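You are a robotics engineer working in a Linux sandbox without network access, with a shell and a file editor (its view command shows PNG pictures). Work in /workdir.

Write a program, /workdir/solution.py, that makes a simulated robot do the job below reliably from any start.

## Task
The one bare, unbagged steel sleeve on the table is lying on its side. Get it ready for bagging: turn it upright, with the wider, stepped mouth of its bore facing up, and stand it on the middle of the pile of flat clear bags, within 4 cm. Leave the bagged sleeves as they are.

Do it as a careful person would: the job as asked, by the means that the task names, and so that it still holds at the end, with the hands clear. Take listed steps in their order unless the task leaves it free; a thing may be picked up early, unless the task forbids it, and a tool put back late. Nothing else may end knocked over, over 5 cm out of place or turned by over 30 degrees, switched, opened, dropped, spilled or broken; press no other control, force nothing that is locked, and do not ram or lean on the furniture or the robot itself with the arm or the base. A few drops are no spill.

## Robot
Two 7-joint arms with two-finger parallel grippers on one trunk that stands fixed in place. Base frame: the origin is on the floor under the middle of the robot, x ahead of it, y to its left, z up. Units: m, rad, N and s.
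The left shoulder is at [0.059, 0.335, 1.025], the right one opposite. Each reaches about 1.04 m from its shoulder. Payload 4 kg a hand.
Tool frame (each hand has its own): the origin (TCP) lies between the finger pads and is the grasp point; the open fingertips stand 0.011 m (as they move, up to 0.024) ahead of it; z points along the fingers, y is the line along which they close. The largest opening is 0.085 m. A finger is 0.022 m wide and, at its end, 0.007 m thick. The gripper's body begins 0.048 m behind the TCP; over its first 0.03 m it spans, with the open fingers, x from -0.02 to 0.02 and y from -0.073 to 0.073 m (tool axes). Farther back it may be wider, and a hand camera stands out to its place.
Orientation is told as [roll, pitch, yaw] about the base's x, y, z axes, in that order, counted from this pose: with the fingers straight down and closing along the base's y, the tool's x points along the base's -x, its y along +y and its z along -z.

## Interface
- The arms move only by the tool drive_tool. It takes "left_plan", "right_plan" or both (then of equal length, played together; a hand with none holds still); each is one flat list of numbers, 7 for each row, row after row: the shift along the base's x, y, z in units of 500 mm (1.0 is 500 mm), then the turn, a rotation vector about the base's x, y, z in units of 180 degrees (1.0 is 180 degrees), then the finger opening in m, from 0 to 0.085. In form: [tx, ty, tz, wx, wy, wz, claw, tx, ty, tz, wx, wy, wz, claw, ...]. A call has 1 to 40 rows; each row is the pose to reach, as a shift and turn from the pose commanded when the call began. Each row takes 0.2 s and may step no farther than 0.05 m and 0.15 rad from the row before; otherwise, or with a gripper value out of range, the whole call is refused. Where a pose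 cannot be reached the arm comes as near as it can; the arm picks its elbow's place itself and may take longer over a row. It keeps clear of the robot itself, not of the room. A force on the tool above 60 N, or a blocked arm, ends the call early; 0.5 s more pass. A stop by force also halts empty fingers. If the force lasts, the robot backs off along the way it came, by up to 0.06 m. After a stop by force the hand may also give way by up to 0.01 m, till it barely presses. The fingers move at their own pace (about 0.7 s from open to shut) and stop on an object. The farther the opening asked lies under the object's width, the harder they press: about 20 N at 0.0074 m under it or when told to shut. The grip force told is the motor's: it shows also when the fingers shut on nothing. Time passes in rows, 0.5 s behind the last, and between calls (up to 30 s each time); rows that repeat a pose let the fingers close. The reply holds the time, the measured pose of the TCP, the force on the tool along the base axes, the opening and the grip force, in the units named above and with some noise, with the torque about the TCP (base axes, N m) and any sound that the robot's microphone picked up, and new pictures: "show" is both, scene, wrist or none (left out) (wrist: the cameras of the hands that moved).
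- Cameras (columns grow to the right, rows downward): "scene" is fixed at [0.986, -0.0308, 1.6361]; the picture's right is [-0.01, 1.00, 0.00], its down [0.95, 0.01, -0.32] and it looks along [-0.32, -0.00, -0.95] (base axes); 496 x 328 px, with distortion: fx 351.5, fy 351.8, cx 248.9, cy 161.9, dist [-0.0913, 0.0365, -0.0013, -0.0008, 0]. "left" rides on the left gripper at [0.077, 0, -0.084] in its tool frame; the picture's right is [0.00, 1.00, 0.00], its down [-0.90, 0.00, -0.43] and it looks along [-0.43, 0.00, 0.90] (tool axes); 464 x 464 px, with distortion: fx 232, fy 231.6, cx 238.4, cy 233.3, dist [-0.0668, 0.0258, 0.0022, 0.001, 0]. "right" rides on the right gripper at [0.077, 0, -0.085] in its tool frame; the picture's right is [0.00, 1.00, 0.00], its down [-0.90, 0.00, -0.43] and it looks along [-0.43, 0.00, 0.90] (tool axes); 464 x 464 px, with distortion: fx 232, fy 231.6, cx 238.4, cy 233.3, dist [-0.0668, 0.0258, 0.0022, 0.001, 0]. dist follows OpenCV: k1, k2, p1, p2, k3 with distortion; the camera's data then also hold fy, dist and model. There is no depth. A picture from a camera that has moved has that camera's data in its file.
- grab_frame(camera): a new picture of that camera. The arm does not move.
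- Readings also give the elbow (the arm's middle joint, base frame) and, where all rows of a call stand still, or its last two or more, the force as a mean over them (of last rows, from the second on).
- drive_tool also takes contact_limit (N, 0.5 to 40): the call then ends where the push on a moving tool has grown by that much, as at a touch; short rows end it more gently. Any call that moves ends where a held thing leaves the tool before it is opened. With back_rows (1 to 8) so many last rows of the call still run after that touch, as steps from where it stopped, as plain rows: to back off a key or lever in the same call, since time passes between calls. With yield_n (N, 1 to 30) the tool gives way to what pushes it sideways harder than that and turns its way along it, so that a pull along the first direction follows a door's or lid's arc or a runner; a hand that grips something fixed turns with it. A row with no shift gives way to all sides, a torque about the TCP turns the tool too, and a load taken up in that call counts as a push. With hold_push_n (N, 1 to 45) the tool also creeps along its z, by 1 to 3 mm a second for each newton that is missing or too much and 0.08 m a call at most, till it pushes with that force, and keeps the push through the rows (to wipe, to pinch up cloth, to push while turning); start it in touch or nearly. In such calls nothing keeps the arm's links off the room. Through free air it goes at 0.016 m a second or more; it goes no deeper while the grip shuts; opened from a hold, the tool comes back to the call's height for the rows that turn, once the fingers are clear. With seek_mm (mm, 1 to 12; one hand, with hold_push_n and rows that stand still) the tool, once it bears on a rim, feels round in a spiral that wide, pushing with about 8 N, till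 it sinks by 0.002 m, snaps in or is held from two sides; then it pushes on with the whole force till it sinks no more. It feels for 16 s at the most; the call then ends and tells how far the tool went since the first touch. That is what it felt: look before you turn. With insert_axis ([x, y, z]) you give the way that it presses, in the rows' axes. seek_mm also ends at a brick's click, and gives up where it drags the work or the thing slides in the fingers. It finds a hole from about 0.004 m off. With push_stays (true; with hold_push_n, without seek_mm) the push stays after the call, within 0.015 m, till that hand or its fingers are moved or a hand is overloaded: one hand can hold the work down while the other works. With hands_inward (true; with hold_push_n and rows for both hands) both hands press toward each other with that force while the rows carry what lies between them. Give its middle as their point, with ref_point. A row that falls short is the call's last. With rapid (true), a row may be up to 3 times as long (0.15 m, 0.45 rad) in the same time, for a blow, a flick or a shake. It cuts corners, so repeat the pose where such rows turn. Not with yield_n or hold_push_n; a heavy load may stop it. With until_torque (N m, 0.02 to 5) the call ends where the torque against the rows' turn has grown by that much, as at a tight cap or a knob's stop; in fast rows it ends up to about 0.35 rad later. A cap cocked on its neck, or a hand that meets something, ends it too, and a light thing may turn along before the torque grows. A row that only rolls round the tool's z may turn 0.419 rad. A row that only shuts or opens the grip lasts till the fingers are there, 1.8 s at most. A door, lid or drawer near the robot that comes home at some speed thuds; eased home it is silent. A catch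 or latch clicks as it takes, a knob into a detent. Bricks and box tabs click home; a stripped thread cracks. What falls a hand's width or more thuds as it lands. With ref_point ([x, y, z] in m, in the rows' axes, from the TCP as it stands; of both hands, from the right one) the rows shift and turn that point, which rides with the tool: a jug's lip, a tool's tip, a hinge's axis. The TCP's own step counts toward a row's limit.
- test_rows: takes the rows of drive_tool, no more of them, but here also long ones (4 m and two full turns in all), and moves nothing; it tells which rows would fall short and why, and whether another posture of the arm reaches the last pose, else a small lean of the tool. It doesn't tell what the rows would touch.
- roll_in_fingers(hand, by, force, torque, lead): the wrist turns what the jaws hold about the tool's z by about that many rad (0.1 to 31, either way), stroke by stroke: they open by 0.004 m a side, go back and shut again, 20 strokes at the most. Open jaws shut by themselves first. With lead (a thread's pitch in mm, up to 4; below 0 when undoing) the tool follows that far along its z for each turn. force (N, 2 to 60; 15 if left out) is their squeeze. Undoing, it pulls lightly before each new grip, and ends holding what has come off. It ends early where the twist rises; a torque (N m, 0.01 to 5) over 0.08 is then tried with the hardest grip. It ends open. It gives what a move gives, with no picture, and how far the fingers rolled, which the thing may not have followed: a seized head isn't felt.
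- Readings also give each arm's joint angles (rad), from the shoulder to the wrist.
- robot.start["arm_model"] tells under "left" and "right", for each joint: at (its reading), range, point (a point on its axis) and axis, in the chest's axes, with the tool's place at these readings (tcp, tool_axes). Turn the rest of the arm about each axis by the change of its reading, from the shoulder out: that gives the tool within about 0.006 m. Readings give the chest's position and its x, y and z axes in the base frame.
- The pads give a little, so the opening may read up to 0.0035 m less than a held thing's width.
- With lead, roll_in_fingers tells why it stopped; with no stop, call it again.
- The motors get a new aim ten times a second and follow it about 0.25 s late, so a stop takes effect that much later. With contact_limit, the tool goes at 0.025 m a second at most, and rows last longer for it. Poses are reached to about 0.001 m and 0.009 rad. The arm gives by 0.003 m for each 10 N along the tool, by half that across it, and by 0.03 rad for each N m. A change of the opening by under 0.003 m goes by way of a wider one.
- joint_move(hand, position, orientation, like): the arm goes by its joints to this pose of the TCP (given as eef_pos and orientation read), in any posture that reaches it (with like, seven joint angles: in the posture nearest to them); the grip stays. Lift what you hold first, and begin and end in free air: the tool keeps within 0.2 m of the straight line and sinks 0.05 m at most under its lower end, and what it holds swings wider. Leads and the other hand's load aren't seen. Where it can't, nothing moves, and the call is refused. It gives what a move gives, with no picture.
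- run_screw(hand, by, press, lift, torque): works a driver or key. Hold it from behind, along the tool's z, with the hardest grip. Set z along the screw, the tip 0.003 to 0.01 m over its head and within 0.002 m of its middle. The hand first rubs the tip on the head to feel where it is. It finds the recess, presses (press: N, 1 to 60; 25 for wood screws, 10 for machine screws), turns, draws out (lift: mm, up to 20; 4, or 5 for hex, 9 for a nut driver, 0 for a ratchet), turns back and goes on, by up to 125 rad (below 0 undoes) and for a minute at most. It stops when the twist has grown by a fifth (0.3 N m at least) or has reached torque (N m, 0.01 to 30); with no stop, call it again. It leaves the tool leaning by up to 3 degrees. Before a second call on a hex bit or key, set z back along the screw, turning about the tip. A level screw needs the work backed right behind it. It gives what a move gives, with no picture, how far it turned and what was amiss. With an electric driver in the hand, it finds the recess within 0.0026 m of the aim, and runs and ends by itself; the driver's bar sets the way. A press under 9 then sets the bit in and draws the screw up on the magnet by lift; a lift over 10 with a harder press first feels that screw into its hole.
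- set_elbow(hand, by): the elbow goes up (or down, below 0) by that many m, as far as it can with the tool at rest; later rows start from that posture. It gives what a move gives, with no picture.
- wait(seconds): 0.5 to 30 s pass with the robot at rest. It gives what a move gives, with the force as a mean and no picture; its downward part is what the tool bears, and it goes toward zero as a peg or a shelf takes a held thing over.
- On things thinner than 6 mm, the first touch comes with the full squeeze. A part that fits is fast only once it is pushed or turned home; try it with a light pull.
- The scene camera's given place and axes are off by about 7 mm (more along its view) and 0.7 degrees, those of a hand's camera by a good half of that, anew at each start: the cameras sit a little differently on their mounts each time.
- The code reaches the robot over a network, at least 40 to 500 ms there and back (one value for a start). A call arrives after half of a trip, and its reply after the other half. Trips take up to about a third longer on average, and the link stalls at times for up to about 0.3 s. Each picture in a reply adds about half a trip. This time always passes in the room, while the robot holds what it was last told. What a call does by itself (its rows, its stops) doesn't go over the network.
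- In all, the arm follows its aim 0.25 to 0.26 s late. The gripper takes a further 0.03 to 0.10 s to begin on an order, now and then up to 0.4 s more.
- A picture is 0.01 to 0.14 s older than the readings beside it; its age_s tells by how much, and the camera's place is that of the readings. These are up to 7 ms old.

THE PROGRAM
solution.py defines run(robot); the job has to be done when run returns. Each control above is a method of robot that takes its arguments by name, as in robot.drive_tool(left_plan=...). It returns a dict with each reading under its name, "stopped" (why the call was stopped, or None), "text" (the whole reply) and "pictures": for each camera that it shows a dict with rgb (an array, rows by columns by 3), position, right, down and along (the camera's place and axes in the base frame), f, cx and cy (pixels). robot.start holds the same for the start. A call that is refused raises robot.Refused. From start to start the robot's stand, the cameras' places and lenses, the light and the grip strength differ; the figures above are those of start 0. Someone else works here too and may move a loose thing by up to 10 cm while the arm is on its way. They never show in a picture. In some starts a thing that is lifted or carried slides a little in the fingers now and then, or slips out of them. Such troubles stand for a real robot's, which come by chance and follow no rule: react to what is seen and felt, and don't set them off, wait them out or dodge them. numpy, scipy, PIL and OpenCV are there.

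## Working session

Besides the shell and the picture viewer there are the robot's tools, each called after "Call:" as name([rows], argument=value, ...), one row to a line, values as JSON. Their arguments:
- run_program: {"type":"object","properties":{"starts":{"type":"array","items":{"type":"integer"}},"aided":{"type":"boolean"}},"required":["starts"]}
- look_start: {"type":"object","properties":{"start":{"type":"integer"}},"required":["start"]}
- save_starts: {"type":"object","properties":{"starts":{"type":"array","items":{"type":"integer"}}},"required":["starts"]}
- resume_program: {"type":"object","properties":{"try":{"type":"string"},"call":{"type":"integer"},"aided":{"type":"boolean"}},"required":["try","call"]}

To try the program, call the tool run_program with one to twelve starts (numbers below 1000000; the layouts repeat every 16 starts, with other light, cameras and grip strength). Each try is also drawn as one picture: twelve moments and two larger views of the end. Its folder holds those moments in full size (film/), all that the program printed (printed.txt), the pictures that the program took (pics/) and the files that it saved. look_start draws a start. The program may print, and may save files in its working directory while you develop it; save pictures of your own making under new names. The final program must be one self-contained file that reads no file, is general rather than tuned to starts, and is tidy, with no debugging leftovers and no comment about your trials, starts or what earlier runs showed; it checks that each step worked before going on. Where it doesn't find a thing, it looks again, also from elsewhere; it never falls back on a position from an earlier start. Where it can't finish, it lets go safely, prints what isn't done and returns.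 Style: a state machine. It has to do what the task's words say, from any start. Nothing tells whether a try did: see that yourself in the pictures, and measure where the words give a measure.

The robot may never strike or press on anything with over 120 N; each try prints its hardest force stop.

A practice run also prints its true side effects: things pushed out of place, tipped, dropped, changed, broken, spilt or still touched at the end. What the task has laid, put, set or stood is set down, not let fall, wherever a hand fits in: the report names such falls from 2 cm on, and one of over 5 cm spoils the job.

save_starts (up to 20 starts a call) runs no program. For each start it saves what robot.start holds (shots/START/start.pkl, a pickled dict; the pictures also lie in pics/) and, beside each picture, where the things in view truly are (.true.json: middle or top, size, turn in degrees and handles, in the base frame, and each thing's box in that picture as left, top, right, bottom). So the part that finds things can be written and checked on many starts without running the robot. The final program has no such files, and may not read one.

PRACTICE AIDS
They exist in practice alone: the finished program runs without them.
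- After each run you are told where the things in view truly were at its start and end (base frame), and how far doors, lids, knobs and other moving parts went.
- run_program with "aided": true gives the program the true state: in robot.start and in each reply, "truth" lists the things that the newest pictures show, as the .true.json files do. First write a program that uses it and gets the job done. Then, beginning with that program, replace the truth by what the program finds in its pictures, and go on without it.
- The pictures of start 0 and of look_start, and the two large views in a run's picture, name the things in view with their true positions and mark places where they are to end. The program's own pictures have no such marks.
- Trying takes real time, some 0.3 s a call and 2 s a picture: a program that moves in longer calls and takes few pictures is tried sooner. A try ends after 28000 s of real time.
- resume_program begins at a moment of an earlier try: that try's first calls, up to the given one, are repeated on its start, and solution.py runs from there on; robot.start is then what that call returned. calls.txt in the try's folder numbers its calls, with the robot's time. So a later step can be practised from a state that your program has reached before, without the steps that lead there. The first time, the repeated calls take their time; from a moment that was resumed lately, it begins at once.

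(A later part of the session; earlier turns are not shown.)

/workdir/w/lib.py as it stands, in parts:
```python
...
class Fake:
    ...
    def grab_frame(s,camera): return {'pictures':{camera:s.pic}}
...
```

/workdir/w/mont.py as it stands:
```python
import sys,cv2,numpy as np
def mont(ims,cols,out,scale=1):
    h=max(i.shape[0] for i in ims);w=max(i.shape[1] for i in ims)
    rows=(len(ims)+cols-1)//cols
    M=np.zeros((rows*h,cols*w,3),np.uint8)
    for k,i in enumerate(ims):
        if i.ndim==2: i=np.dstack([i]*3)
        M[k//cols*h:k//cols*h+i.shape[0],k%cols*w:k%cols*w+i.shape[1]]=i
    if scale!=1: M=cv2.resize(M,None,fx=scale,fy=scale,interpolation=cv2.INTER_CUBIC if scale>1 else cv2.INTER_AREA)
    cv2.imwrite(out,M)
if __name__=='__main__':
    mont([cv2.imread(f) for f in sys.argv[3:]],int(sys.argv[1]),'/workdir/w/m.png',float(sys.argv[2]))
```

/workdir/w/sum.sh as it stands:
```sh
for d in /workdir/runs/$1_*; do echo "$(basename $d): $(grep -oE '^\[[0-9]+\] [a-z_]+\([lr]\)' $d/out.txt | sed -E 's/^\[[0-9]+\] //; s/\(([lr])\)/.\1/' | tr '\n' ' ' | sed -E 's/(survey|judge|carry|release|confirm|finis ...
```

Call:
run_program(starts=[103,104,105,106,107,108,109,110,111,112,113,114])

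```text
start 103: the program ran to its end; ended at 111 s after 51 calls; force stops 0; side effects: none; picture: runs/009_start103/film.png
truly, at the start (base frame, m): bare steel sleeve middle [0.868, 0.059, 0.802], turned -103.0 degrees; pile of clear bags top [0.872, 0.088, 0.768], turned -96.0 degrees; bagged steel sleeve middle [0.885, 0.341, 0.804], turned -160.0 degrees; bagged steel sleeve middle [0.891, 0.168, 0.785], turned -90.0 degrees; counter's clear key middle [0.753, -0.428, 0.794], slid to -0.0 (shut 0.0, open 0.002); flat clear bag middle [0.868, 0.056, 0.767]; flat clear bag middle [0.87, 0.067, 0.768]; flat clear bag middle [0.873, 0.089, 0.766]; bagged steel sleeve middle [0.926, 0.435, 0.804], turned 20.0 degrees; counter's plus key middle [0.753, -0.462, 0.794], slid to -0.0 (shut 0.0, open 0.002); bagged steel sleeve middle [0.951, 0.366, 0.804], turned 20.0 degrees; piece counter middle [0.775, -0.445, 0.779], turned -90.0 degrees
truly, at the end (base frame, m): bare steel sleeve middle [0.869, 0.076, 0.786], turned 88.0 degrees; pile of clear bags top [0.872, 0.088, 0.768], turned -96.0 degrees; counter's clear key middle [0.753, -0.428, 0.794], slid to -0.0 (shut 0.0, open 0.002); counter's plus key middle [0.753, -0.462, 0.794], slid to -0.0 (shut 0.0, open 0.002); piece counter middle [0.775, -0.445, 0.779], turned -90.0 degrees
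truly, parts that move: counter's clear key slides from 0 (shut) to 2 (open) mm: -0 at the start, -0 to -0 on the way, -0 at the end; counter's plus key slides from 0 (shut) to 2 (open) mm: -0 at the start, -0 to -0 on the way, -0 at the end

start 104: the program ran to its end; ended at 72 s after 29 calls; force stops 0; side effects: none; picture: runs/009_start104/film.png
truly, at the start (base frame, m): bare steel sleeve middle [0.818, 0.009, 0.802], turned -103.0 degrees; pile of clear bags top [0.822, 0.038, 0.768], turned -96.0 degrees; bagged steel sleeve middle [0.809, 0.36, 0.804], turned -128.0 degrees; bagged steel sleeve middle [0.822, 0.326, 0.804], turned -160.0 degrees; bagged steel sleeve middle [0.796, 0.394, 0.804], turned -160.0 degrees; bagged steel sleeve middle [0.834, 0.291, 0.804], turned -160.0 degrees; bagged steel sleeve middle [0.784, 0.429, 0.804], turned 20.0 degrees; bagged steel sleeve middle [0.771, 0.463, 0.804], turned 52.0 degrees; counter's clear key middle [0.703, -0.478, 0.794], slid to -0.0 (shut 0.0, open 0.002); bagged steel sleeve middle [0.758, 0.497, 0.804], turned -160.0 degrees; bagged steel sleeve middle [0.841, 0.118, 0.785], turned -90.0 degrees; counter's plus key middle [0.703, -0.512, 0.794], slid to -0.0 (shut 0.0, open 0.002)
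truly, at the end (base frame, m): bare steel sleeve middle [0.82, 0.028, 0.786], turned 141.0 degrees; pile of clear bags top [0.822, 0.038, 0.768], turned -96.0 degrees; counter's clear key middle [0.703, -0.478, 0.794], slid to -0.0 (shut 0.0, open 0.002); counter's plus key middle [0.703, -0.512, 0.794], slid to -0.0 (shut 0.0, open 0.002); piece counter middle [0.725, -0.495, 0.779], turned -90.0 degrees; bagged steel sleeve middle [0.771, 0.463, 0.804], turned 52.0 degrees; bagged steel sleeve middle [0.784, 0.429, 0.804], turned 20.0 degrees; bagged steel sleeve middle [0.758, 0.497, 0.804], turned -160.0 degrees; bagged steel sleeve middle [0.796, 0.394, 0.804], turned -160.0 degrees; bagged steel sleeve middle [0.809, 0.36, 0.804], turned -128.0 degrees; bagged steel sleeve middle [0.822, 0.326, 0.804], turned -160.0 degrees
truly, parts that move: counter's clear key slides from 0 (shut) to 2 (open) mm: -0 at the start, -0 to -0 on the way, -0 at the end; counter's plus key slides from 0 (shut) to 2 (open) mm: -0 at the start, -0 to -0 on the way, -0 at the end

start 105: the program ran to its end; ended at 59 s after 27 calls; force stops 0; side effects: none; picture: runs/009_start105/film.png
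truly, at the start (base frame, m): bare steel sleeve middle [0.868, 0.009, 0.802], turned -103.0 degrees; pile of clear bags top [0.872, 0.038, 0.768], turned -96.0 degrees; bagged steel sleeve middle [0.884, 0.291, 0.804], turned -160.0 degrees; bagged steel sleeve middle [0.887, 0.488, 0.804], turned -160.0 degrees; counter's clear key middle [0.753, -0.478, 0.794], slid to -0.0 (shut 0.0, open 0.002); bagged steel sleeve middle [0.891, 0.118, 0.785], turned -90.0 degrees
truly, at the end (base frame, m): bare steel sleeve middle [0.866, 0.026, 0.786], turned 141.0 degrees; pile of clear bags top [0.872, 0.038, 0.768], turned -96.0 degrees; counter's clear key middle [0.753, -0.478, 0.794], slid to -0.0 (shut 0.0, open 0.002); counter's plus key middle [0.753, -0.512, 0.794], slid to -0.0 (shut 0.0, open 0.002); piece counter middle [0.775, -0.495, 0.779], turned -90.0 degrees
truly, parts that move: counter's clear key slides from 0 (shut) to 2 (open) mm: -0 at the start, -0 to -0 on the way, -0 at the end; counter's plus key slides from 0 (shut) to 2 (open) mm: -0 at the start, -0 to -0 on the way, -0 at the end

start 106: the program ran to its end; ended at 84 s after 44 calls; force stops 0; side effects: none; picture: runs/009_start106/film.png
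truly, at the start (base frame, m): bare steel sleeve middle [0.868, 0.059, 0.802], turned -103.0 degrees; pile of clear bags top [0.872, 0.088, 0.768], turned -96.0 degrees; counter's plus key middle [0.753, -0.462, 0.794], slid to -0.0 (shut 0.0, open 0.002); piece counter middle [0.775, -0.445, 0.779], turned -90.0 degrees
truly, at the end (base frame, m): bare steel sleeve middle [0.883, 0.08, 0.786], turned 44.0 degrees; pile of clear bags top [0.872, 0.088, 0.768], turned -96.0 degrees; counter's clear key middle [0.753, -0.428, 0.794], slid to -0.0 (shut 0.0, open 0.002); counter's plus key middle [0.753, -0.462, 0.794], slid to -0.0 (shut 0.0, open 0.002); piece counter middle [0.775, -0.445, 0.779], turned -90.0 degrees
truly, parts that move: counter's plus key slides from 0 (shut) to 2 (open) mm: -0 at the start, -0 to -0 on the way, -0 at the end; counter's clear key slides from 0 (shut) to 2 (open) mm: -0 at the start, -0 to -0 on the way, -0 at the end

start 107: the program ran to its end; ended at 58 s after 27 calls; force stops 0; side effects: none; picture: runs/009_start107/film.png
truly, at the start (base frame, m): bare steel sleeve middle [0.818, 0.009, 0.802], turned -103.0 degrees; bagged steel sleeve middle [0.809, 0.36, 0.804], turned -128.0 degrees; bagged steel sleeve middle [0.796, 0.394, 0.804], turned -160.0 degrees; bagged steel sleeve middle [0.822, 0.326, 0.804], turned -160.0 degrees; bagged steel sleeve middle [0.784, 0.429, 0.804], turned 20.0 degrees; bagged steel sleeve middle [0.834, 0.291, 0.804], turned -160.0 degrees; bagged steel sleeve middle [0.771, 0.463, 0.804], turned 52.0 degrees; bagged steel sleeve middle [0.758, 0.497, 0.804], turned -160.0 degrees; counter's clear key middle [0.703, -0.478, 0.794], slid to -0.0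 (shut 0.0, open 0.002); bagged steel sleeve middle [0.841, 0.118, 0.785], turned -90.0 degrees; flat clear bag middle [0.818, 0.006, 0.767]; counter's plus key middle [0.703, -0.512, 0.794], slid to -0.0 (shut 0.0, open 0.002); flat clear bag middle [0.82, 0.017, 0.768]; piece counter middle [0.725, -0.495, 0.779], turned -90.0 degrees
truly, at the end (base frame, m): bare steel sleeve middle [0.818, 0.027, 0.786], turned 140.0 degrees; pile of clear bags top [0.822, 0.038, 0.768], turned -96.0 degrees; counter's clear key middle [0.703, -0.478, 0.794], slid to -0.0 (shut 0.0, open 0.002); counter's plus key middle [0.703, -0.512, 0.794], slid to -0.0 (shut 0.0, open 0.002); piece counter middle [0.725, -0.495, 0.779], turned -90.0 degrees; bagged steel sleeve middle [0.771, 0.463, 0.804], turned 52.0 degrees; bagged steel sleeve middle [0.784, 0.429, 0.804], turned 20.0 degrees; bagged steel sleeve middle [0.758, 0.497, 0.804], turned -160.0 degrees; bagged steel sleeve middle [0.796, 0.394, 0.804], turned -160.0 degrees; bagged steel sleeve middle [0.809, 0.36, 0.804], turned -128.0 degrees; bagged steel sleeve middle [0.822, 0.326, 0.804], turned -160.0 degrees
truly, parts that move: counter's clear key slides from 0 (shut) to 2 (open) mm: -0 at the start, -0 to -0 on the way, -0 at the end; counter's plus key slides from 0 (shut) to 2 (open) mm: -0 at the start, -0 to -0 on the way, -0 at the end

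start 108: the program ran to its end; ended at 132 s after 70 calls; force stops 0; side effects: none; picture: runs/009_start108/film.png
truly, at the start (base frame, m): bare steel sleeve middle [0.868, 0.059, 0.802], turned -103.0 degrees; pile of clear bags top [0.872, 0.088, 0.768], turned -96.0 degrees; bagged steel sleeve middle [0.846, 0.444, 0.804], turned -160.0 degrees; bagged steel sleeve middle [0.834, 0.479, 0.804], turned 20.0 degrees; bagged steel sleeve middle [0.859, 0.41, 0.804], turned -128.0 degrees; bagged steel sleeve middle [0.821, 0.513, 0.804], turned 52.0 degrees; bagged steel sleeve middle [0.872, 0.376, 0.804], turned -160.0 degrees; bagged steel sleeve middle [0.808, 0.547, 0.804], turned -160.0 degrees; bagged steel sleeve middle [0.884, 0.341, 0.804], turned -160.0 degrees; bagged steel sleeve middle [0.891, 0.168, 0.785], turned -90.0 degrees; bagged steel sleeve middle [0.913, 0.47, 0.804], turned 20.0 degrees; bagged steel sleeve middle [0.9, 0.504, 0.804], turned 20.0 degrees; bagged steel sleeve middle [0.925, 0.435, 0.804], turned 20.0 degrees; bagged steel sleeve middle [0.887, 0.538, 0.804], turned -160.0 degrees; bagged steel sleeve middle [0.938, 0.401, 0.804], turned -160.0 degrees; bagged steel sleeve middle [0.875, 0.573, 0.804], turned 20.0 degrees
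truly, at the end (base frame, m): bare steel sleeve middle [0.865, 0.077, 0.786], turned 41.0 degrees; pile of clear bags top [0.872, 0.088, 0.768], turned -96.0 degrees; counter's clear key middle [0.753, -0.428, 0.794], slid to -0.0 (shut 0.0, open 0.002); counter's plus key middle [0.753, -0.462, 0.794], slid to -0.0 (shut 0.0, open 0.002); piece counter middle [0.775, -0.445, 0.779], turned -90.0 degrees
truly, parts that move: counter's clear key slides from 0 (shut) to 2 (open) mm: -0 at the start, -0 to -0 on the way, -0 at the end; counter's plus key slides from 0 (shut) to 2 (open) mm: -0 at the start, -0 to -0 on the way, -0 at the end

start 109: the program ran to its end; ended at 193 s after 84 calls; force stops 0; side effects: bare steel sleeve was let fall 4 cm into its place; picture: runs/009_start109/film.png
truly, at the start (base frame, m): bare steel sleeve middle [0.818, 0.009, 0.802], turned -103.0 degrees; pile of clear bags top [0.822, 0.038, 0.768], turned -96.0 degrees; bagged steel sleeve middle [0.841, 0.118, 0.785], turned -90.0 degrees; flat clear bag middle [0.823, 0.039, 0.766]; counter's clear key middle [0.703, -0.478, 0.794], slid to -0.0 (shut 0.0, open 0.002); flat clear bag middle [0.82, 0.017, 0.768]; flat clear bag middle [0.818, 0.006, 0.767]; counter's plus key middle [0.703, -0.512, 0.794], slid to -0.0 (shut 0.0, open 0.002); piece counter middle [0.725, -0.495, 0.779], turned -90.0 degrees; bagged steel sleeve middle [0.901, 0.316, 0.804], turned 20.0 degrees; bagged steel sleeve middle [0.888, 0.351, 0.804], turned -160.0 degrees
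truly, at the end (base frame, m): bare steel sleeve middle [0.819, 0.029, 0.786], turned 75.0 degrees; pile of clear bags top [0.822, 0.038, 0.768], turned -96.0 degrees; counter's clear key middle [0.703, -0.478, 0.794], slid to -0.0 (shut 0.0, open 0.002); counter's plus key middle [0.703, -0.512, 0.794], slid to -0.0 (shut 0.0, open 0.002); piece counter middle [0.725, -0.495, 0.779], turned -90.0 degrees
truly, parts that move: counter's clear key slides from 0 (shut) to 2 (open) mm: -0 at the start, -0 to -0 on the way, -0 at the end; counter's plus key slides from 0 (shut) to 2 (open) mm: -0 at the start, -0 to -0 on the way, -0 at the end

start 110: the program ran to its end; ended at 447 s after 243 calls; force stops 0; side effects: none; picture: runs/009_start110/film.png
truly, at the start (base frame, m): bare steel sleeve middle [0.868, 0.059, 0.802], turned -103.0 degrees; pile of clear bags top [0.872, 0.088, 0.768], turned -96.0 degrees; counter's clear key middle [0.753, -0.428, 0.794], slid to -0.0 (shut 0.0, open 0.002); counter's plus key middle [0.753, -0.462, 0.794], slid to -0.0 (shut 0.0, open 0.002); piece counter middle [0.775, -0.445, 0.779], turned -90.0 degrees
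truly, at the end (base frame, m): pile of clear bags top [0.872, 0.088, 0.768], turned -96.0 degrees; counter's clear key middle [0.753, -0.428, 0.794], slid to -0.0 (shut 0.0, open 0.002); counter's plus key middle [0.753, -0.462, 0.794], slid to -0.0 (shut 0.0, open 0.002); piece counter middle [0.775, -0.445, 0.779], turned -90.0 degrees
truly, parts that move: counter's clear key slides from 0 (shut) to 2 (open) mm: -0 at the start, -0 to -0 on the way, -0 at the end; counter's plus key slides from 0 (shut) to 2 (open) mm: -0 at the start, -0 to -0 on the way, -0 at the end; scale's tare key slides from 0 (shut) to 2 (open) mm: -0 at the start, -0 to -0 on the way, -0 at the end; scale's power key slides from 0 (shut) to 2 (open) mm: -0 at the start, -0 to -0 on the way, -0 at the end

start 111: the program ran to its end; ended at 89 s after 38 calls; force stops 0; side effects: none; picture: runs/009_start111/film.png
truly, at the start (base frame, m): bare steel sleeve middle [0.818, 0.009, 0.802], turned -103.0 degrees; pile of clear bags top [0.822, 0.038, 0.768], turned -96.0 degrees; counter's clear key middle [0.703, -0.478, 0.794], slid to -0.0 (shut 0.0, open 0.002); bagged steel sleeve middle [0.841, 0.118, 0.785], turned -90.0 degrees; flat clear bag middle [0.818, 0.006, 0.767]; counter's plus key middle [0.703, -0.512, 0.794], slid to -0.0 (shut 0.0, open 0.002); flat clear bag middle [0.82, 0.017, 0.768]; piece counter middle [0.725, -0.495, 0.779], turned -90.0 degrees; flat clear bag middle [0.823, 0.039, 0.766]
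truly, at the end (base frame, m): bare steel sleeve middle [0.819, 0.029, 0.786], turned 96.0 degrees; pile of clear bags top [0.822, 0.038, 0.768], turned -96.0 degrees; counter's clear key middle [0.703, -0.478, 0.794], slid to -0.0 (shut 0.0, open 0.002); counter's plus key middle [0.703, -0.512, 0.794], slid to -0.0 (shut 0.0, open 0.002); piece counter middle [0.725, -0.495, 0.779], turned -90.0 degrees
truly, parts that move: counter's clear key slides from 0 (shut) to 2 (open) mm: -0 at the start, -0 to -0 on the way, -0 at the end; counter's plus key slides from 0 (shut) to 2 (open) mm: -0 at the start, -0 to -0 on the way, -0 at the end

start 112: the program ran to its end; ended at 58 s after 27 calls; force stops 0; side effects: none; picture: runs/009_start112/film.png
truly, at the start (base frame, m): bare steel sleeve middle [0.868, 0.009, 0.802], turned -103.0 degrees; pile of clear bags top [0.872, 0.038, 0.768], turned -96.0 degrees; counter's clear key middle [0.753, -0.478, 0.794], slid to -0.0 (shut 0.0, open 0.002); flat clear bag middle [0.868, 0.006, 0.767]; flat clear bag middle [0.87, 0.017, 0.768]; bagged steel sleeve middle [0.846, 0.394, 0.804], turned -160.0 degrees
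truly, at the end (base frame, m): bare steel sleeve middle [0.869, 0.03, 0.786], turned 140.0 degrees; pile of clear bags top [0.872, 0.038, 0.768], turned -96.0 degrees; counter's clear key middle [0.753, -0.478, 0.794], slid to -0.0 (shut 0.0, open 0.002); counter's plus key middle [0.753, -0.512, 0.794], slid to -0.0 (shut 0.0, open 0.002); piece counter middle [0.775, -0.495, 0.779], turned -90.0 degrees
truly, parts that move: counter's clear key slides from 0 (shut) to 2 (open) mm: -0 at the start, -0 to -0 on the way, -0 at the end; counter's plus key slides from 0 (shut) to 2 (open) mm: -0 at the start, -0 to -0 on the way, -0 at the end

start 113: the program ran to its end; ended at 88 s after 44 calls; force stops 0; side effects: none; picture: runs/009_start113/film.png
truly, at the start (base frame, m): bare steel sleeve middle [0.868, 0.059, 0.802], turned -103.0 degrees; pile of clear bags top [0.872, 0.088, 0.768], turned -96.0 degrees; counter's clear key middle [0.753, -0.428, 0.794], slid to -0.0 (shut 0.0, open 0.002); counter's plus key middle [0.753, -0.462, 0.794], slid to -0.0 (shut 0.0, open 0.002); piece counter middle [0.775, -0.445, 0.779], turned -90.0 degrees
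truly, at the end (base frame, m): bare steel sleeve middle [0.867, 0.08, 0.786], turned 39.0 degrees; pile of clear bags top [0.872, 0.088, 0.768], turned -96.0 degrees; counter's clear key middle [0.753, -0.428, 0.794], slid to -0.0 (shut 0.0, open 0.002); counter's plus key middle [0.753, -0.462, 0.794], slid to -0.0 (shut 0.0, open 0.002); piece counter middle [0.775, -0.445, 0.779], turned -90.0 degrees
truly, parts that move: counter's clear key slides from 0 (shut) to 2 (open) mm: -0 at the start, -0 to -0 on the way, -0 at the end; counter's plus key slides from 0 (shut) to 2 (open) mm: -0 at the start, -0 to -0 on the way, -0 at the end

start 114: the program ran to its end; ended at 102 s after 39 calls; force stops 0; side effects: none; picture: runs/009_start114/film.png
truly, at the start (base frame, m): bare steel sleeve middle [0.818, 0.009, 0.802], turned -103.0 degrees; pile of clear bags top [0.822, 0.038, 0.768], turned -96.0 degrees; counter's clear key middle [0.703, -0.478, 0.794], slid to -0.0 (shut 0.0, open 0.002); counter's plus key middle [0.703, -0.512, 0.794], slid to -0.0 (shut 0.0, open 0.002); piece counter middle [0.725, -0.495, 0.779], turned -90.0 degrees; bagged steel sleeve middle [0.834, 0.291, 0.804], turned -160.0 degrees; bagged steel sleeve middle [0.822, 0.326, 0.804], turned -160.0 degrees; bagged steel sleeve middle [0.809, 0.36, 0.804], turned -128.0 degrees; bagged steel sleeve middle [0.841, 0.118, 0.785], turned -90.0 degrees; bagged steel sleeve middle [0.796, 0.394, 0.804], turned -160.0 degrees; flat clear bag middle [0.823, 0.039, 0.766]; bagged steel sleeve middle [0.784, 0.429, 0.804], turned 20.0 degrees; flat clear bag middle [0.82, 0.017, 0.768]; flat clear bag middle [0.818, 0.006, 0.767]; bagged steel sleeve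 middle [0.771, 0.463, 0.804], turned 52.0 degrees; bagged steel sleeve middle [0.758, 0.497, 0.804], turned -160.0 degrees
truly, at the end (base frame, m): bare steel sleeve middle [0.818, 0.029, 0.786], turned 89.0 degrees; pile of clear bags top [0.822, 0.038, 0.768], turned -96.0 degrees; counter's clear key middle [0.703, -0.478, 0.794], slid to -0.0 (shut 0.0, open 0.002); counter's plus key middle [0.703, -0.512, 0.794], slid to -0.0 (shut 0.0, open 0.002); piece counter middle [0.725, -0.495, 0.779], turned -90.0 degrees; bagged steel sleeve middle [0.771, 0.463, 0.804], turned 52.0 degrees; bagged steel sleeve middle [0.784, 0.429, 0.804], turned 20.0 degrees; bagged steel sleeve middle [0.758, 0.497, 0.804], turned -160.0 degrees; bagged steel sleeve middle [0.796, 0.394, 0.804], turned -160.0 degrees; bagged steel sleeve middle [0.809, 0.36, 0.804], turned -128.0 degrees; bagged steel sleeve middle [0.822, 0.326, 0.804], turned -160.0 degrees
truly, parts that move: counter's clear key slides from 0 (shut) to 2 (open) mm: -0 at the start, -0 to -0 on the way, -0 at the end; counter's plus key slides from 0 (shut) to 2 (open) mm: -0 at the start, -0 to -0 on the way, -0 at the end
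```

```bash
cd /workdir && bash w/sum.sh 009 | uniq | cut -c1-330; echo; head -n 22 runs/009_start110/out.txt | grep -v cannot | cut -c1-170
```

```text
009_start103: survey inspect.l judge plan approach plan approach plan approach grip.l carry carry carry set_down release judge confirm finish  cannot=4
009_start104: survey inspect.l judge plan approach grip.r carry carry carry set_down release judge confirm finish  cannot=0
009_start105: survey inspect.r judge plan approach grip.r carry carry carry set_down release judge confirm finish  cannot=0
009_start106: survey inspect.l judge plan approach plan approach plan approach grip.l carry carry carry set_down release judge confirm finish  cannot=2
009_start107: survey inspect.r judge plan approach grip.r carry carry carry set_down release judge confirm finish  cannot=0
009_start108: survey inspect.l judge plan approach plan approach grip.l carry carry set_down release judge inspect.l judge plan approach grip.l carry carry carry set_down release judge confirm finish  cannot=7
    held 0.81  1.7 -0.3 11.3 0.0
009_start109: survey inspect.l judge plan approach plan approach grip.l carry carry recover.l inspect.l judge inspect.l judge plan approach grip.l carry carry recover.l inspect.l judge inspect.l judge plan approach grip.l carry carry carry set_down release judge confirm finish  cannot=3
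    short left [0.817 0.018 0.827] a/t/r [-10.  45. -81.] at [0.812 0.01  0.849] a/t/r [ -10.   62. -153.] stopped in row 8 (left hand): the held thing left the tool; the commanded pose is now the measured one [0.859, 1.
[60] carry(l)->carry [0.812 0.01  0.849] a/t/r [ -10.   62. -153.] op 0.0483 F [0.3, -0.7, 0.3] j7 -0.37 stopped in row 8 (left hand): the held thing left the tool; the commanded pose is now the measured one
[60] carry(l)->recover [0.812 0.01  0.849] a/t/r [ -10.   62. -153.] op 0.0483 F [0.3, -0.7, 0.3] j7 -0.37 stopped in row 8 (left hand): the held thing left the tool; the commanded pose is now the measured one
    short left [0.819 0.02  0.834] a/t/r [-29.  42. 126.] at [0.822 0.017 0.858] a/t/r [-13.  57. 178.] stopped in row 7 (left hand): the held thing left the tool; the commanded pose is now the measured one [0.007, 1.243
[102] carry(l)->carry [0.822 0.017 0.858] a/t/r [-13.  57. 178.] op 0.0487 F [0.0, 0.2, 0.0] j7 -1.97 stopped in row 7 (left hand): the held thing left the tool; the commanded pose is now the measured one
[102] carry(l)->recover [0.822 0.017 0.858] a/t/r [-13.  57. 178.] op 0.0487 F [0.0, 0.2, 0.0] j7 -1.97 stopped in row 7 (left hand): the held thing left the tool; the commanded pose is now the measured one
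009_start110: survey inspect.l judge plan approach plan approach plan approach grip.l carry carry set_down release judge plan approach grip.l carry carry recover.l inspect.l judge inspect.l survey inspect.r judge inspect.r judge inspect.l judge inspect.l survey inspect.l judge inspect.r judge inspect.l judge inspect.l survey ins
    short left [0.848 0.047 0.826] a/t/r [ 4. 44. 93.] at [0.846 0.043 0.827] a/t/r [ 4. 45. 98.] stopped in row 18 (left hand): the held thing left the tool; the commanded pose is now the measured one [0.794, 1.201, 0.7
[105] carry(l)->carry [0.846 0.043 0.827] a/t/r [ 4. 45. 98.] op 0.0479 F [0.5, 0.4, 0.9] j7 -1.71 stopped in row 18 (left hand): the held thing left the tool; the commanded pose is now the measured one
[105] carry(l)->recover [0.846 0.043 0.827] a/t/r [ 4. 45. 98.] op 0.0479 F [0.5, 0.4, 0.9] j7 -1.71 stopped in row 18 (left hand): the held thing left the tool; the commanded pose is now the measured one
    saw None
Not done: the sleeve is not known to stand mouth up on the pile's middle; the bare sleeve was not found.
009_start111: survey inspect.l judge plan approach plan approach grip.l carry carry carry set_down release judge confirm finish  cannot=0
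009_start112: survey inspect.r judge plan approach grip.r carry carry carry set_down release judge confirm finish  cannot=0
009_start113: survey inspect.l judge plan approach plan approach grip.l carry carry carry set_down release judge confirm finish  cannot=4
009_start114: survey inspect.l judge plan approach plan approach grip.l carry carry carry set_down release judge confirm finish  cannot=1

[0] survey(l)->inspect pile [0.882 0.085] 0.00 bench 0.7670 bagged 1 crates 2 lead [0.879 0.07  0.801] [ 0.978 -0.209  0.   ] 
[14] inspect(l)->judge [0.796 0.092 0.954] a/t/r [-15.  30.   0.] op 0.0852 F [0.3, -0.7, -0.5] j7 2.56 
    saw ('0.80 0.54 True True', array([0.868, 0.059, 0.8  ]), array([-0.976,  0.216,  0.   ]))
[14] judge(l)->plan pile [0.87 0.08] 0.62 bench 0.7667 bagged 3 crates 2 
[10] plan(r)->approach cost 2.37 ax [ 0.71  0.   -0.71] pick [0.863 0.06  0.796] a/t/r [-5. 45. 16.] place [0.874 0.083 0.789] a/t/r [ 38.  45. 142.] roll 2.22 
    saw ('0.71 0.56 True False', array([0.868, 0.059, 0.802]), array([-0.965,  0.262,  0.   ]))
[29] approach(r)->plan pile [0.87 0.08] 0.62 bench 0.7667 bagged 4 crates 2 
[23] plan(l)->approach cost 13.26 ax [ 0.82  0.   -0.57] pick [0.864 0.06  0.795] a/t/r [-2. 36. 15.] place [0.906 0.031 0.795] a/t/r [-15.  35.  15.] roll 0.00 
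    saw ('0.88 0.73 True True', array([0.867, 0.059, 0.801]), array([-0.975,  0.224,  0.   ]))
[44] approach(l)->plan pile [0.87 0.08] 0.62 bench 0.7670 bagged 5 crates 2 
[44] plan(l)->approach cost 18.93 ax [ 0.87  0.   -0.5 ] pick [0.864 0.061 0.795] a/t/r [ 0. 31. 14.] place [0.827 0.029 0.795] a/t/r [ 15.  30. -15.] roll -0.51 
    saw ('0.83 0.68 True True', array([0.868, 0.059, 0.801]), array([-0.973,  0.232,  0.   ]))
[57] approach(l)->grip pile [0.87 0.08] 0.62 bench 0.7671 bagged 5 crates 2 
[61] grip(l)->carry [0.864 0.062 0.807] a/t/r [-0. 31. 14.] op 0.0671 F [-0.6, -0.6, -3.4] j7 2.72 
    held 0.84 [0.  0.4 0.4] 0.0
[65] carry(l)->carry [0.827 0.029 0.81 ] a/t/r [ 16.  30. -15.] op 0.0671 F [0.1, 0.3, -3.8] j7 2.13 
    held 0.85 [-0.4  0.1  0.4] 0.0
[65] carry(l)->set_down [0.827 0.029 0.81 ] a/t/r [ 16.  30. -15.] op 0.0671 F [0.1, 0.3, -3.8] j7 2.13 
[68] set_down(l)->release [0.828 0.029 0.796] a/t/r [ 15.  30. -15.] op 0.0671 F [-0.3, 0.6, -0.7] j7 2.12 stopped in row 13 (left hand): the force on the tool changed by
[73] release(l)->judge  
```

View /workdir/runs/009_start110/film.png

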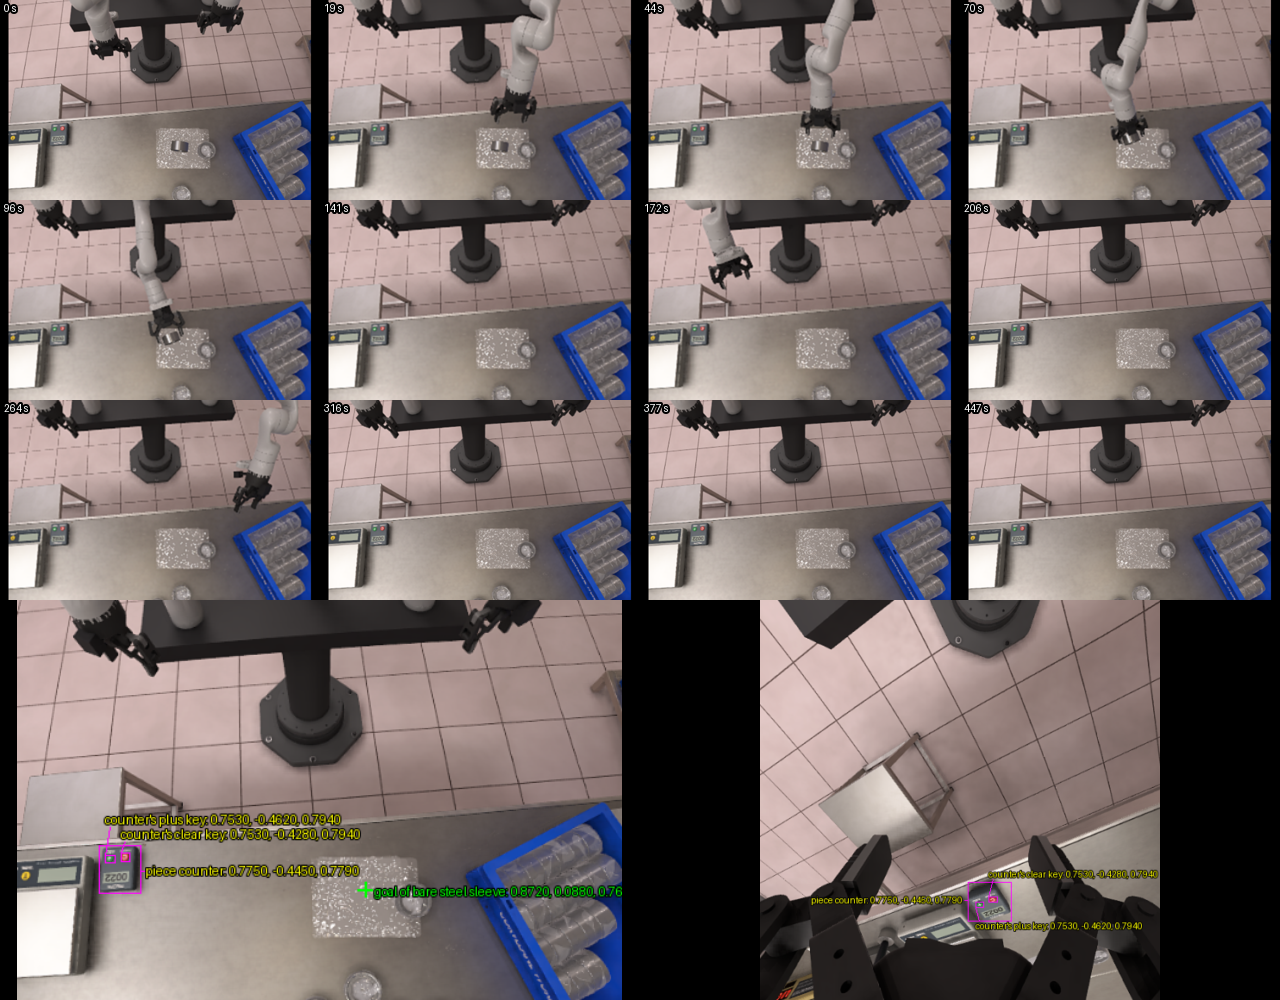

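```bash
cd /workdir && grep -v cannot runs/009_start110/out.txt | sed -n '20,52p' | cut -c1-165; grep cannot runs/009_start110/out.txt | sed -n '5,12p'; ls runs/009_start110/pics/*.png | xargs -n1 basename | tr '\n' ' '; python3 w/mont.py 5 0.7 $(ls runs/009_start110/pics/*.png | sed -n '12,21p')
```

```text
[73] release(l)->judge  
    saw ('0.79 0.64 True True', array([0.832, 0.028, 0.801]), array([-0.964, -0.268,  0.   ]))
[73] judge(l)->plan pile [0.87 0.08] 0.62 bench 0.7672 bagged 5 crates 2 
[73] plan(l)->approach cost 11.07 ax [-0.42  0.   -0.91] pick [0.826 0.026 0.798] a/t/r [ 16.  65. 164.] place [0.867 0.068 0.791] a/t/r [-22.  25.  22.] roll -2.48 
    saw ('0.87 0.65 True True', array([0.834, 0.028, 0.802]), array([-0.964, -0.268,  0.   ]))
[96] approach(l)->grip pile [0.87 0.08] 0.62 bench 0.7672 bagged 5 crates 2 
[100] grip(l)->carry [0.828 0.025 0.81 ] a/t/r [ 15.  65. 164.] op 0.0680 F [-0.2, -0.2, -4.0] j7 -1.35 
    held 0.64 [ 0.   0.1 -1.1] 0.0
    short left [0.848 0.047 0.826] a/t/r [ 4. 44. 93.] at [0.846 0.043 0.827] a/t/r [ 4. 45. 98.] stopped in row 18 (left hand): the held thing left the tool; the co
[105] carry(l)->carry [0.846 0.043 0.827] a/t/r [ 4. 45. 98.] op 0.0479 F [0.5, 0.4, 0.9] j7 -1.71 stopped in row 18 (left hand): the held thing left the tool; the c
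[105] carry(l)->recover [0.846 0.043 0.827] a/t/r [ 4. 45. 98.] op 0.0479 F [0.5, 0.4, 0.9] j7 -1.71 stopped in row 18 (left hand): the held thing left the tool; the
[109] recover(l)->inspect [0.796 0.04  0.876] a/t/r [ 4. 45. 98.] op 0.0846 F [0.1, -0.2, 0.6] j7 -1.69 
[112] inspect(l)->judge [0.773 0.09  0.936] a/t/r [-29.  30. 100.] op 0.0846 F [-0.3, 0.4, -1.1] j7 -1.32 
    saw None
[112] judge(l)->inspect pile [0.87 0.08] 0.62 bench 0.7672 bagged 5 crates 2 
[112] inspect(l)->survey [0.773 0.09  0.936] a/t/r [-29.  30. 100.] op 0.0846 F [-0.3, 0.4, -1.1] j7 -1.32 
[140] survey(l)->inspect pile [0.87 0.08] 0.62 bench 0.7672 bagged 1 crates 2 lead [0.87  0.08  0.785] [0. 0. 1.] 
[156] inspect(r)->judge [ 0.811 -0.01   0.914] a/t/r [ 59.  40. 180.] op 0.0853 F [0.1, -0.4, -0.3] j7 0.01 
    saw None
[156] judge(r)->inspect pile [0.87 0.08] 0.62 bench 0.7672 bagged 1 crates 2 
[165] inspect(r)->judge [ 0.764 -0.163  0.912] a/t/r [   0.   40. -120.] op 0.0853 F [-0.4, 0.5, 0.0] j7 -0.99 
    saw None
[165] judge(r)->inspect pile [0.87 0.08] 0.62 bench 0.7672 bagged 1 crates 2 
[193] inspect(l)->judge [0.772 0.336 0.918] a/t/r [-30.  40. 160.] op 0.0846 F [-0.1, 0.8, 0.4] j7 0.45 
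    saw None
[193] judge(l)->inspect pile [0.87 0.08] 0.62 bench 0.7672 bagged 1 crates 2 
[193] inspect(l)->survey [0.772 0.336 0.918] a/t/r [-30.  40. 160.] op 0.0846 F [-0.1, 0.8, 0.4] j7 0.45 
[206] survey(l)->inspect pile [0.87 0.08] 0.62 bench 0.7672 bagged 1 crates 2 lead [0.87  0.08  0.785] [0. 0. 1.] 
[226] inspect(l)->judge [0.812 0.178 0.919] a/t/r [-60.  40. 160.] op 0.0846 F [-1.1, 0.2, 0.0] j7 -0.01 
    saw None
[226] judge(l)->inspect pile [0.87 0.08] 0.62 bench 0.7672 bagged 1 crates 2 
[250] inspect(r)->judge [ 0.821 -0.241  0.929] a/t/r [ 60.  30. 160.] op 0.0853 F [-0.5, 0.3, 1.4] j7 0.50 
    saw None
    cannot left [0.439 0.335 1.025] a/t/r [  0.   0. -29.]
    cannot left [0.786 0.3   0.937] a/t/r [-15.  30.  60.]
    cannot left [0.786 0.3   0.937] a/t/r [-15.  30.  60.]
    cannot left [0.794 0.321 0.936] a/t/r [-30.  30.  80.]
    cannot left [0.794 0.321 0.936] a/t/r [-30.  30.  80.]
    cannot left [0.808 0.34  0.937] a/t/r [-45.  30.  60.]
    cannot left [0.808 0.34  0.937] a/t/r [-45.  30.  60.]
    cannot left [0.813 0.293 0.949] a/t/r [-15.  20.  60.]
000_left.png 000_right.png 000_scene.png 001_scene.png 008_left.png 020_right.png 029_left.png 035_left.png 041_left.png 044_left.png 049_left.png 060_left.png 066_left.png 074_left.png 082_scene.png 087_right.png 092_right.png 120_left.png 126_scene.png 132_left.png 150_right.png 157_left.png 160_scene.png 164_left.png 177_left.png 184_left.png 187_scene.png 193_left.png 212_right.png 230_left.png 234_scene.png 250_left.png 265_right.png 276_left.png 
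```

View /workdir/w/m.png

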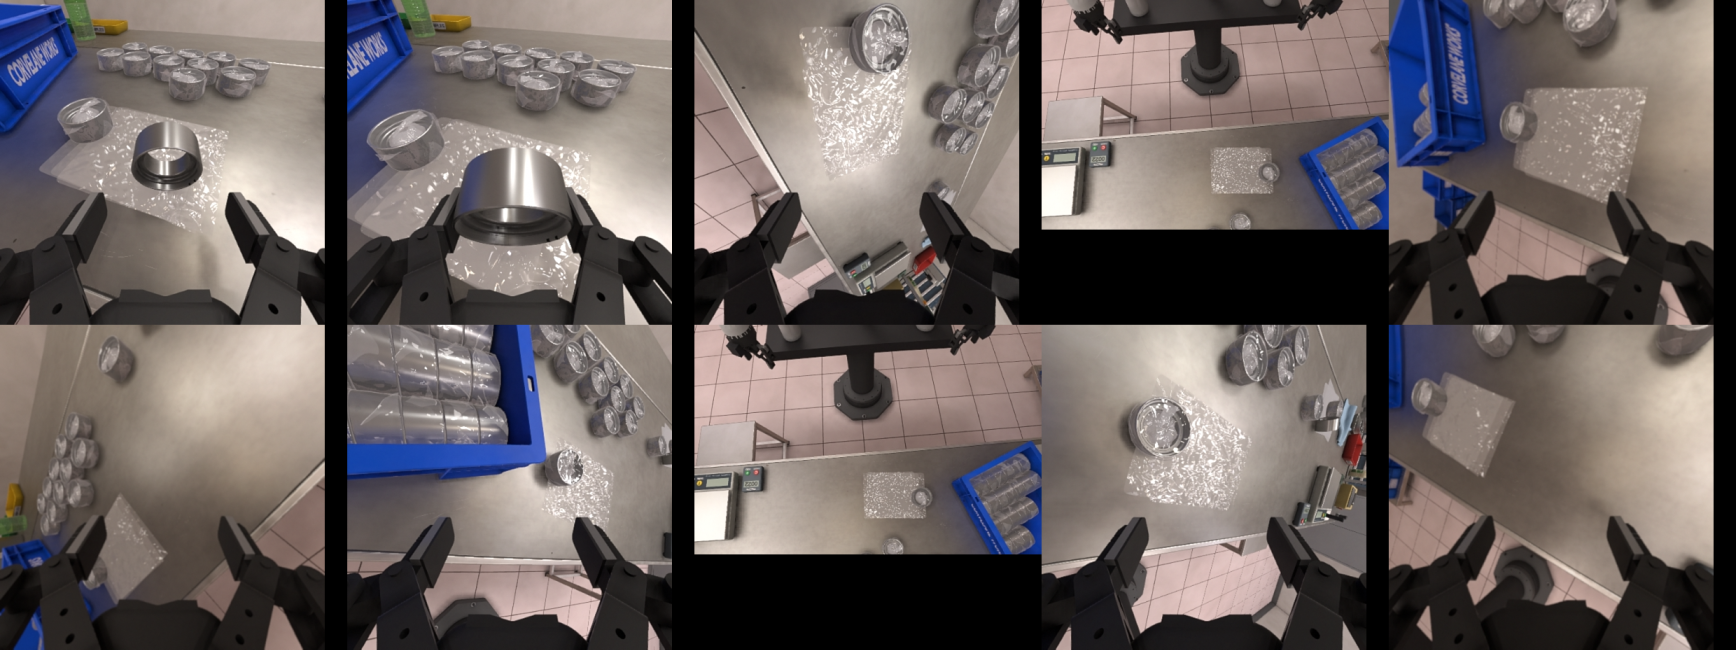

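```bash
cd /workdir && sed -n '34,50p' runs/009_start110/calls.txt | cut -c1-260; grep -v cannot runs/009_start109/out.txt | cut -c1-175 | sed -n '5,36p'
```

```text
34 64.8 s grab_frame
35 68.5 s drive_tool
36 70.2 s drive_tool
37 72.6 s drive_tool
38 72.8 s grab_frame
39 77.6 s test_rows
40 77.8 s test_rows
41 78.1 s test_rows
42 78.5 s test_rows
43 83.2 s drive_tool
44 87.9 s drive_tool
45 88.8 s drive_tool
46 88.9 s grab_frame
47 92.4 s drive_tool
48 96.4 s drive_tool
49 98.1 s drive_tool
50 100.0 s drive_tool
[9] plan(r)->approach cost 0.68 ax [ 0.82  0.   -0.57] pick [0.814 0.009 0.796] a/t/r [-11.  35.  11.] place [0.821 0.032 0.789] a/t/r [ 60.  55. 120.] roll 1.91 
    saw ('0.79 0.64 True True', array([0.817, 0.009, 0.803]), array([-0.976,  0.216,  0.   ]))
[26] approach(r)->plan pile [0.819 0.027] 0.61 bench 0.7675 bagged 11 crates 0 
[21] plan(l)->approach cost 3.69 ax [-0.42  0.   -0.91] pick [0.811 0.011 0.799] a/t/r [ -11.   65. -169.] place [0.821 0.027 0.791] a/t/r [-8. 25.  8.] roll 3.09 
    saw ('0.85 0.65 True True', array([0.818, 0.008, 0.803]), array([-0.98 ,  0.199,  0.   ]))
[54] approach(l)->grip pile [0.819 0.027] 0.61 bench 0.7681 bagged 11 crates 0 
[58] grip(l)->carry [0.813 0.009 0.812] a/t/r [ -11.   65. -170.] op 0.0679 F [-0.5, 0.3, -3.5] j7 -0.52 
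    held 0.65 [ 0.6 -0.   1.2] 0.0
    short left [0.817 0.018 0.827] a/t/r [-10.  45. -81.] at [0.812 0.01  0.849] a/t/r [ -10.   62. -153.] stopped in row 8 (left hand): the held thing left the tool; the comm
[60] carry(l)->carry [0.812 0.01  0.849] a/t/r [ -10.   62. -153.] op 0.0483 F [0.3, -0.7, 0.3] j7 -0.37 stopped in row 8 (left hand): the held thing left the tool; the comman
[60] carry(l)->recover [0.812 0.01  0.849] a/t/r [ -10.   62. -153.] op 0.0483 F [0.3, -0.7, 0.3] j7 -0.37 stopped in row 8 (left hand): the held thing left the tool; the comm
[65] recover(l)->inspect [0.752 0.022 0.883] a/t/r [ -11.   62. -153.] op 0.0852 F [0.5, 0.5, 0.3] j7 -0.34 
[70] inspect(l)->judge [0.785 0.136 0.895] a/t/r [ -75.   50. -140.] op 0.0852 F [-0.1, -0.2, -0.6] j7 0.40 
    saw ('0.92 0.64 False False', array([0.823, 0.015, 0.802]), array([-0.978,  0.209,  0.   ]))
[70] judge(l)->inspect pile [0.819 0.027] 0.61 bench 0.7681 bagged 11 crates 0 
[79] inspect(l)->judge [ 0.696 -0.02   0.915] a/t/r [  15.   50. -100.] op 0.0852 F [0.4, -0.7, 0.1] j7 -0.26 
    saw ('0.75 0.47 True True', array([0.825, 0.015, 0.801]), array([-0.982,  0.19 ,  0.   ]))
[79] judge(l)->plan pile [0.818 0.029] 0.62 bench 0.7675 bagged 11 crates 0 
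[79] plan(l)->approach cost 4.36 ax [-0.5   0.   -0.87] pick [0.819 0.016 0.798] a/t/r [ -11.   60. -169.] place [0.819 0.026 0.791] a/t/r [-60.  30.  60.] roll -2.29 
    saw ('0.96 0.73 True True', array([0.824, 0.014, 0.802]), array([-0.98 ,  0.198,  0.   ]))
[96] approach(l)->grip pile [0.818 0.029] 0.62 bench 0.7678 bagged 11 crates 0 
[100] grip(l)->carry [0.818 0.015 0.81 ] a/t/r [ -11.   60. -169.] op 0.0678 F [-0.2, 0.0, -3.9] j7 -1.93 
    held 0.66 [-1.   0.1 -0.9] 0.0
    short left [0.819 0.02  0.834] a/t/r [-29.  42. 126.] at [0.822 0.017 0.858] a/t/r [-13.  57. 178.] stopped in row 7 (left hand): the held thing left the tool; the command
[102] carry(l)->carry [0.822 0.017 0.858] a/t/r [-13.  57. 178.] op 0.0487 F [0.0, 0.2, 0.0] j7 -1.97 stopped in row 7 (left hand): the held thing left the tool; the commanded
[102] carry(l)->recover [0.822 0.017 0.858] a/t/r [-13.  57. 178.] op 0.0487 F [0.0, 0.2, 0.0] j7 -1.97 stopped in row 7 (left hand): the held thing left the tool; the command
[106] recover(l)->inspect [0.763 0.032 0.894] a/t/r [-14.  57. 178.] op 0.0849 F [-0.2, 0.1, 0.1] j7 -2.07 
[110] inspect(l)->judge [0.774 0.113 0.917] a/t/r [-60.  40. 160.] op 0.0849 F [-0.1, 0.5, 1.2] j7 -0.96 
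    saw ('0.88 0.60 False False', array([0.826, 0.022, 0.802]), array([-0.94 ,  0.342,  0.   ]))
[110] judge(l)->inspect pile [0.818 0.029] 0.62 bench 0.7678 bagged 11 crates 0 
[119] inspect(l)->judge [0.696 0.057 0.912] a/t/r [-15.  50. 100.] op 0.0849 F [0.8, 0.6, -0.1] j7 -3.06 
    saw ('0.80 0.55 True True', array([0.826, 0.022, 0.801]), array([-0.937,  0.35 ,  0.   ]))
```

```bash
cd /workdir && sed -n '51,56p' runs/009_start110/calls.txt && cat > solution.py <<'EOF'
def run(robot):
    print(robot.start['text'][:700])
    for k in range(10):
        r=robot.grab_frame(camera='scene' if k%2==0 else 'left')
        print(k,r.get('time_s'),[(t['centre'],t.get('yaw'),t.get('tilt')) for t in r['truth'] if t['name']=='bare steel sleeve'])
EOF
```

```text
51 100.2 s grab_frame
52 104.8 s drive_tool
53 106.8 s drive_tool
54 109.3 s drive_tool
55 109.7 s test_rows
56 112.2 s drive_tool
```

Call:
resume_program(try="009_start110", call=52, aided=true)

```text
start 110: the program ran to its end; ended at 108 s after 10 calls; force stops 0; side effects: none; picture: runs/010_start110/film.png
truly, at the start (base frame, m): bare steel sleeve middle [0.868, 0.059, 0.802], turned -103.0 degrees; pile of clear bags top [0.872, 0.088, 0.768], turned -96.0 degrees; counter's clear key middle [0.753, -0.428, 0.794], slid to -0.0 (shut 0.0, open 0.002); counter's plus key middle [0.753, -0.462, 0.794], slid to -0.0 (shut 0.0, open 0.002); piece counter middle [0.775, -0.445, 0.779], turned -90.0 degrees
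truly, at the end (base frame, m): bare steel sleeve middle [1.067, -0.321, 0.799], turned -57.0 degrees; pile of clear bags top [0.872, 0.088, 0.768], turned -96.0 degrees; flat clear bag middle [0.869, 0.055, 0.767]; flat clear bag middle [0.87, 0.066, 0.768]; flat clear bag middle [0.873, 0.088, 0.766]; bagged steel sleeve middle [0.891, 0.168, 0.785], turned -90.0 degrees; bagged steel sleeve middle [1.051, 0.047, 0.783], turned -6.0 degrees; bagged steel sleeve middle [1.092, -0.048, 0.783], turned 154.0 degrees; bagged steel sleeve middle [1.122, 0.026, 0.783], turned 87.0 degrees; bagged steel sleeve middle [1.125, 0.105, 0.783], turned 51.0 degrees; bagged steel sleeve middle [0.885, 0.341, 0.804], turned -160.0 degrees; bagged steel sleeve middle [1.132, 0.188, 0.783], turned -99.0 degrees; bagged steel sleeve middle [0.872, 0.376, 0.804], turned -160.0 degrees; bagged steel sleeve middle [0.951, 0.366, 0.804], turned 20.0 degrees; bagged steel sleeve middle [1.16, -0.085, 0.783], turned 110.0 degrees; bagged steel sleeve middle [1.187, 0.065, 0.783], turned -68.0 degrees
truly, parts that move: counter's clear key slides from 0 (shut) to 2 (open) mm: -0 at the start, -0 to -0 on the way, -0 at the end; counter's plus key slides from 0 (shut) to 2 (open) mm: -0 at the start, -0 to -0 on the way, -0 at the end
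time_s: 104.8
left_eef_pos: [0.8461, 0.0433, 0.8274]
left_orientation: [0.775, 0.153, -1.653]
left_ft_force: [0.5, -0.3, 0.3]
left_moment: [0.0, 0.01, 0.0]
left_opening: 0.0479
left_finger_force: 0.1
left_joint angles: [0.794, 1.201, 0.777, 1.04, -0.517, 0.403, -1.712]
left_elbow: [0.3412, 0.0531, 1.1723]
right_eef_pos: [0.4396, -0.3355, 1.0252]
right_orientation: [0.002, 0.0, -0.496]
right_ft_force: [-0.3, 0.5, 0.9]
right_moment: [0.01, 0.01, 0.01]
right_opening: 0.0853
right_finger_force: 0.1
right_joint angles: [-0.574, 0.267, -0.709, 1.689, 0.18, 1.251, 2.473]
right_elbow: [0.1467, -0.3948, 1.432]
left joints allow a turn about the tool's z of: [5.76, -1.571]
chest position: [-0.0001, -0
0 None [([0.919, -0.093, 0.799], 123.0, 90)]
1 None [([0.94, -0.126, 0.799], -57.0, 90)]
2 None [([0.958, -0.154, 0.799], -57.0, 90)]
3 None [([0.976, -0.181, 0.799], -57.0, 90)]
4 None [([0.991, -0.204, 0.799], -57.0, 90)]
5 None [([1.007, -0.228, 0.799], 123.0, 90)]
6 None [([1.028, -0.261, 0.799], 123.0, 90)]
7 None [([1.04, -0.279, 0.799], 123.0, 90)]
8 None [([1.051, -0.296, 0.799], 123.0, 90)]
9 None [([1.062, -0.312, 0.799], -57.0, 90)]
```

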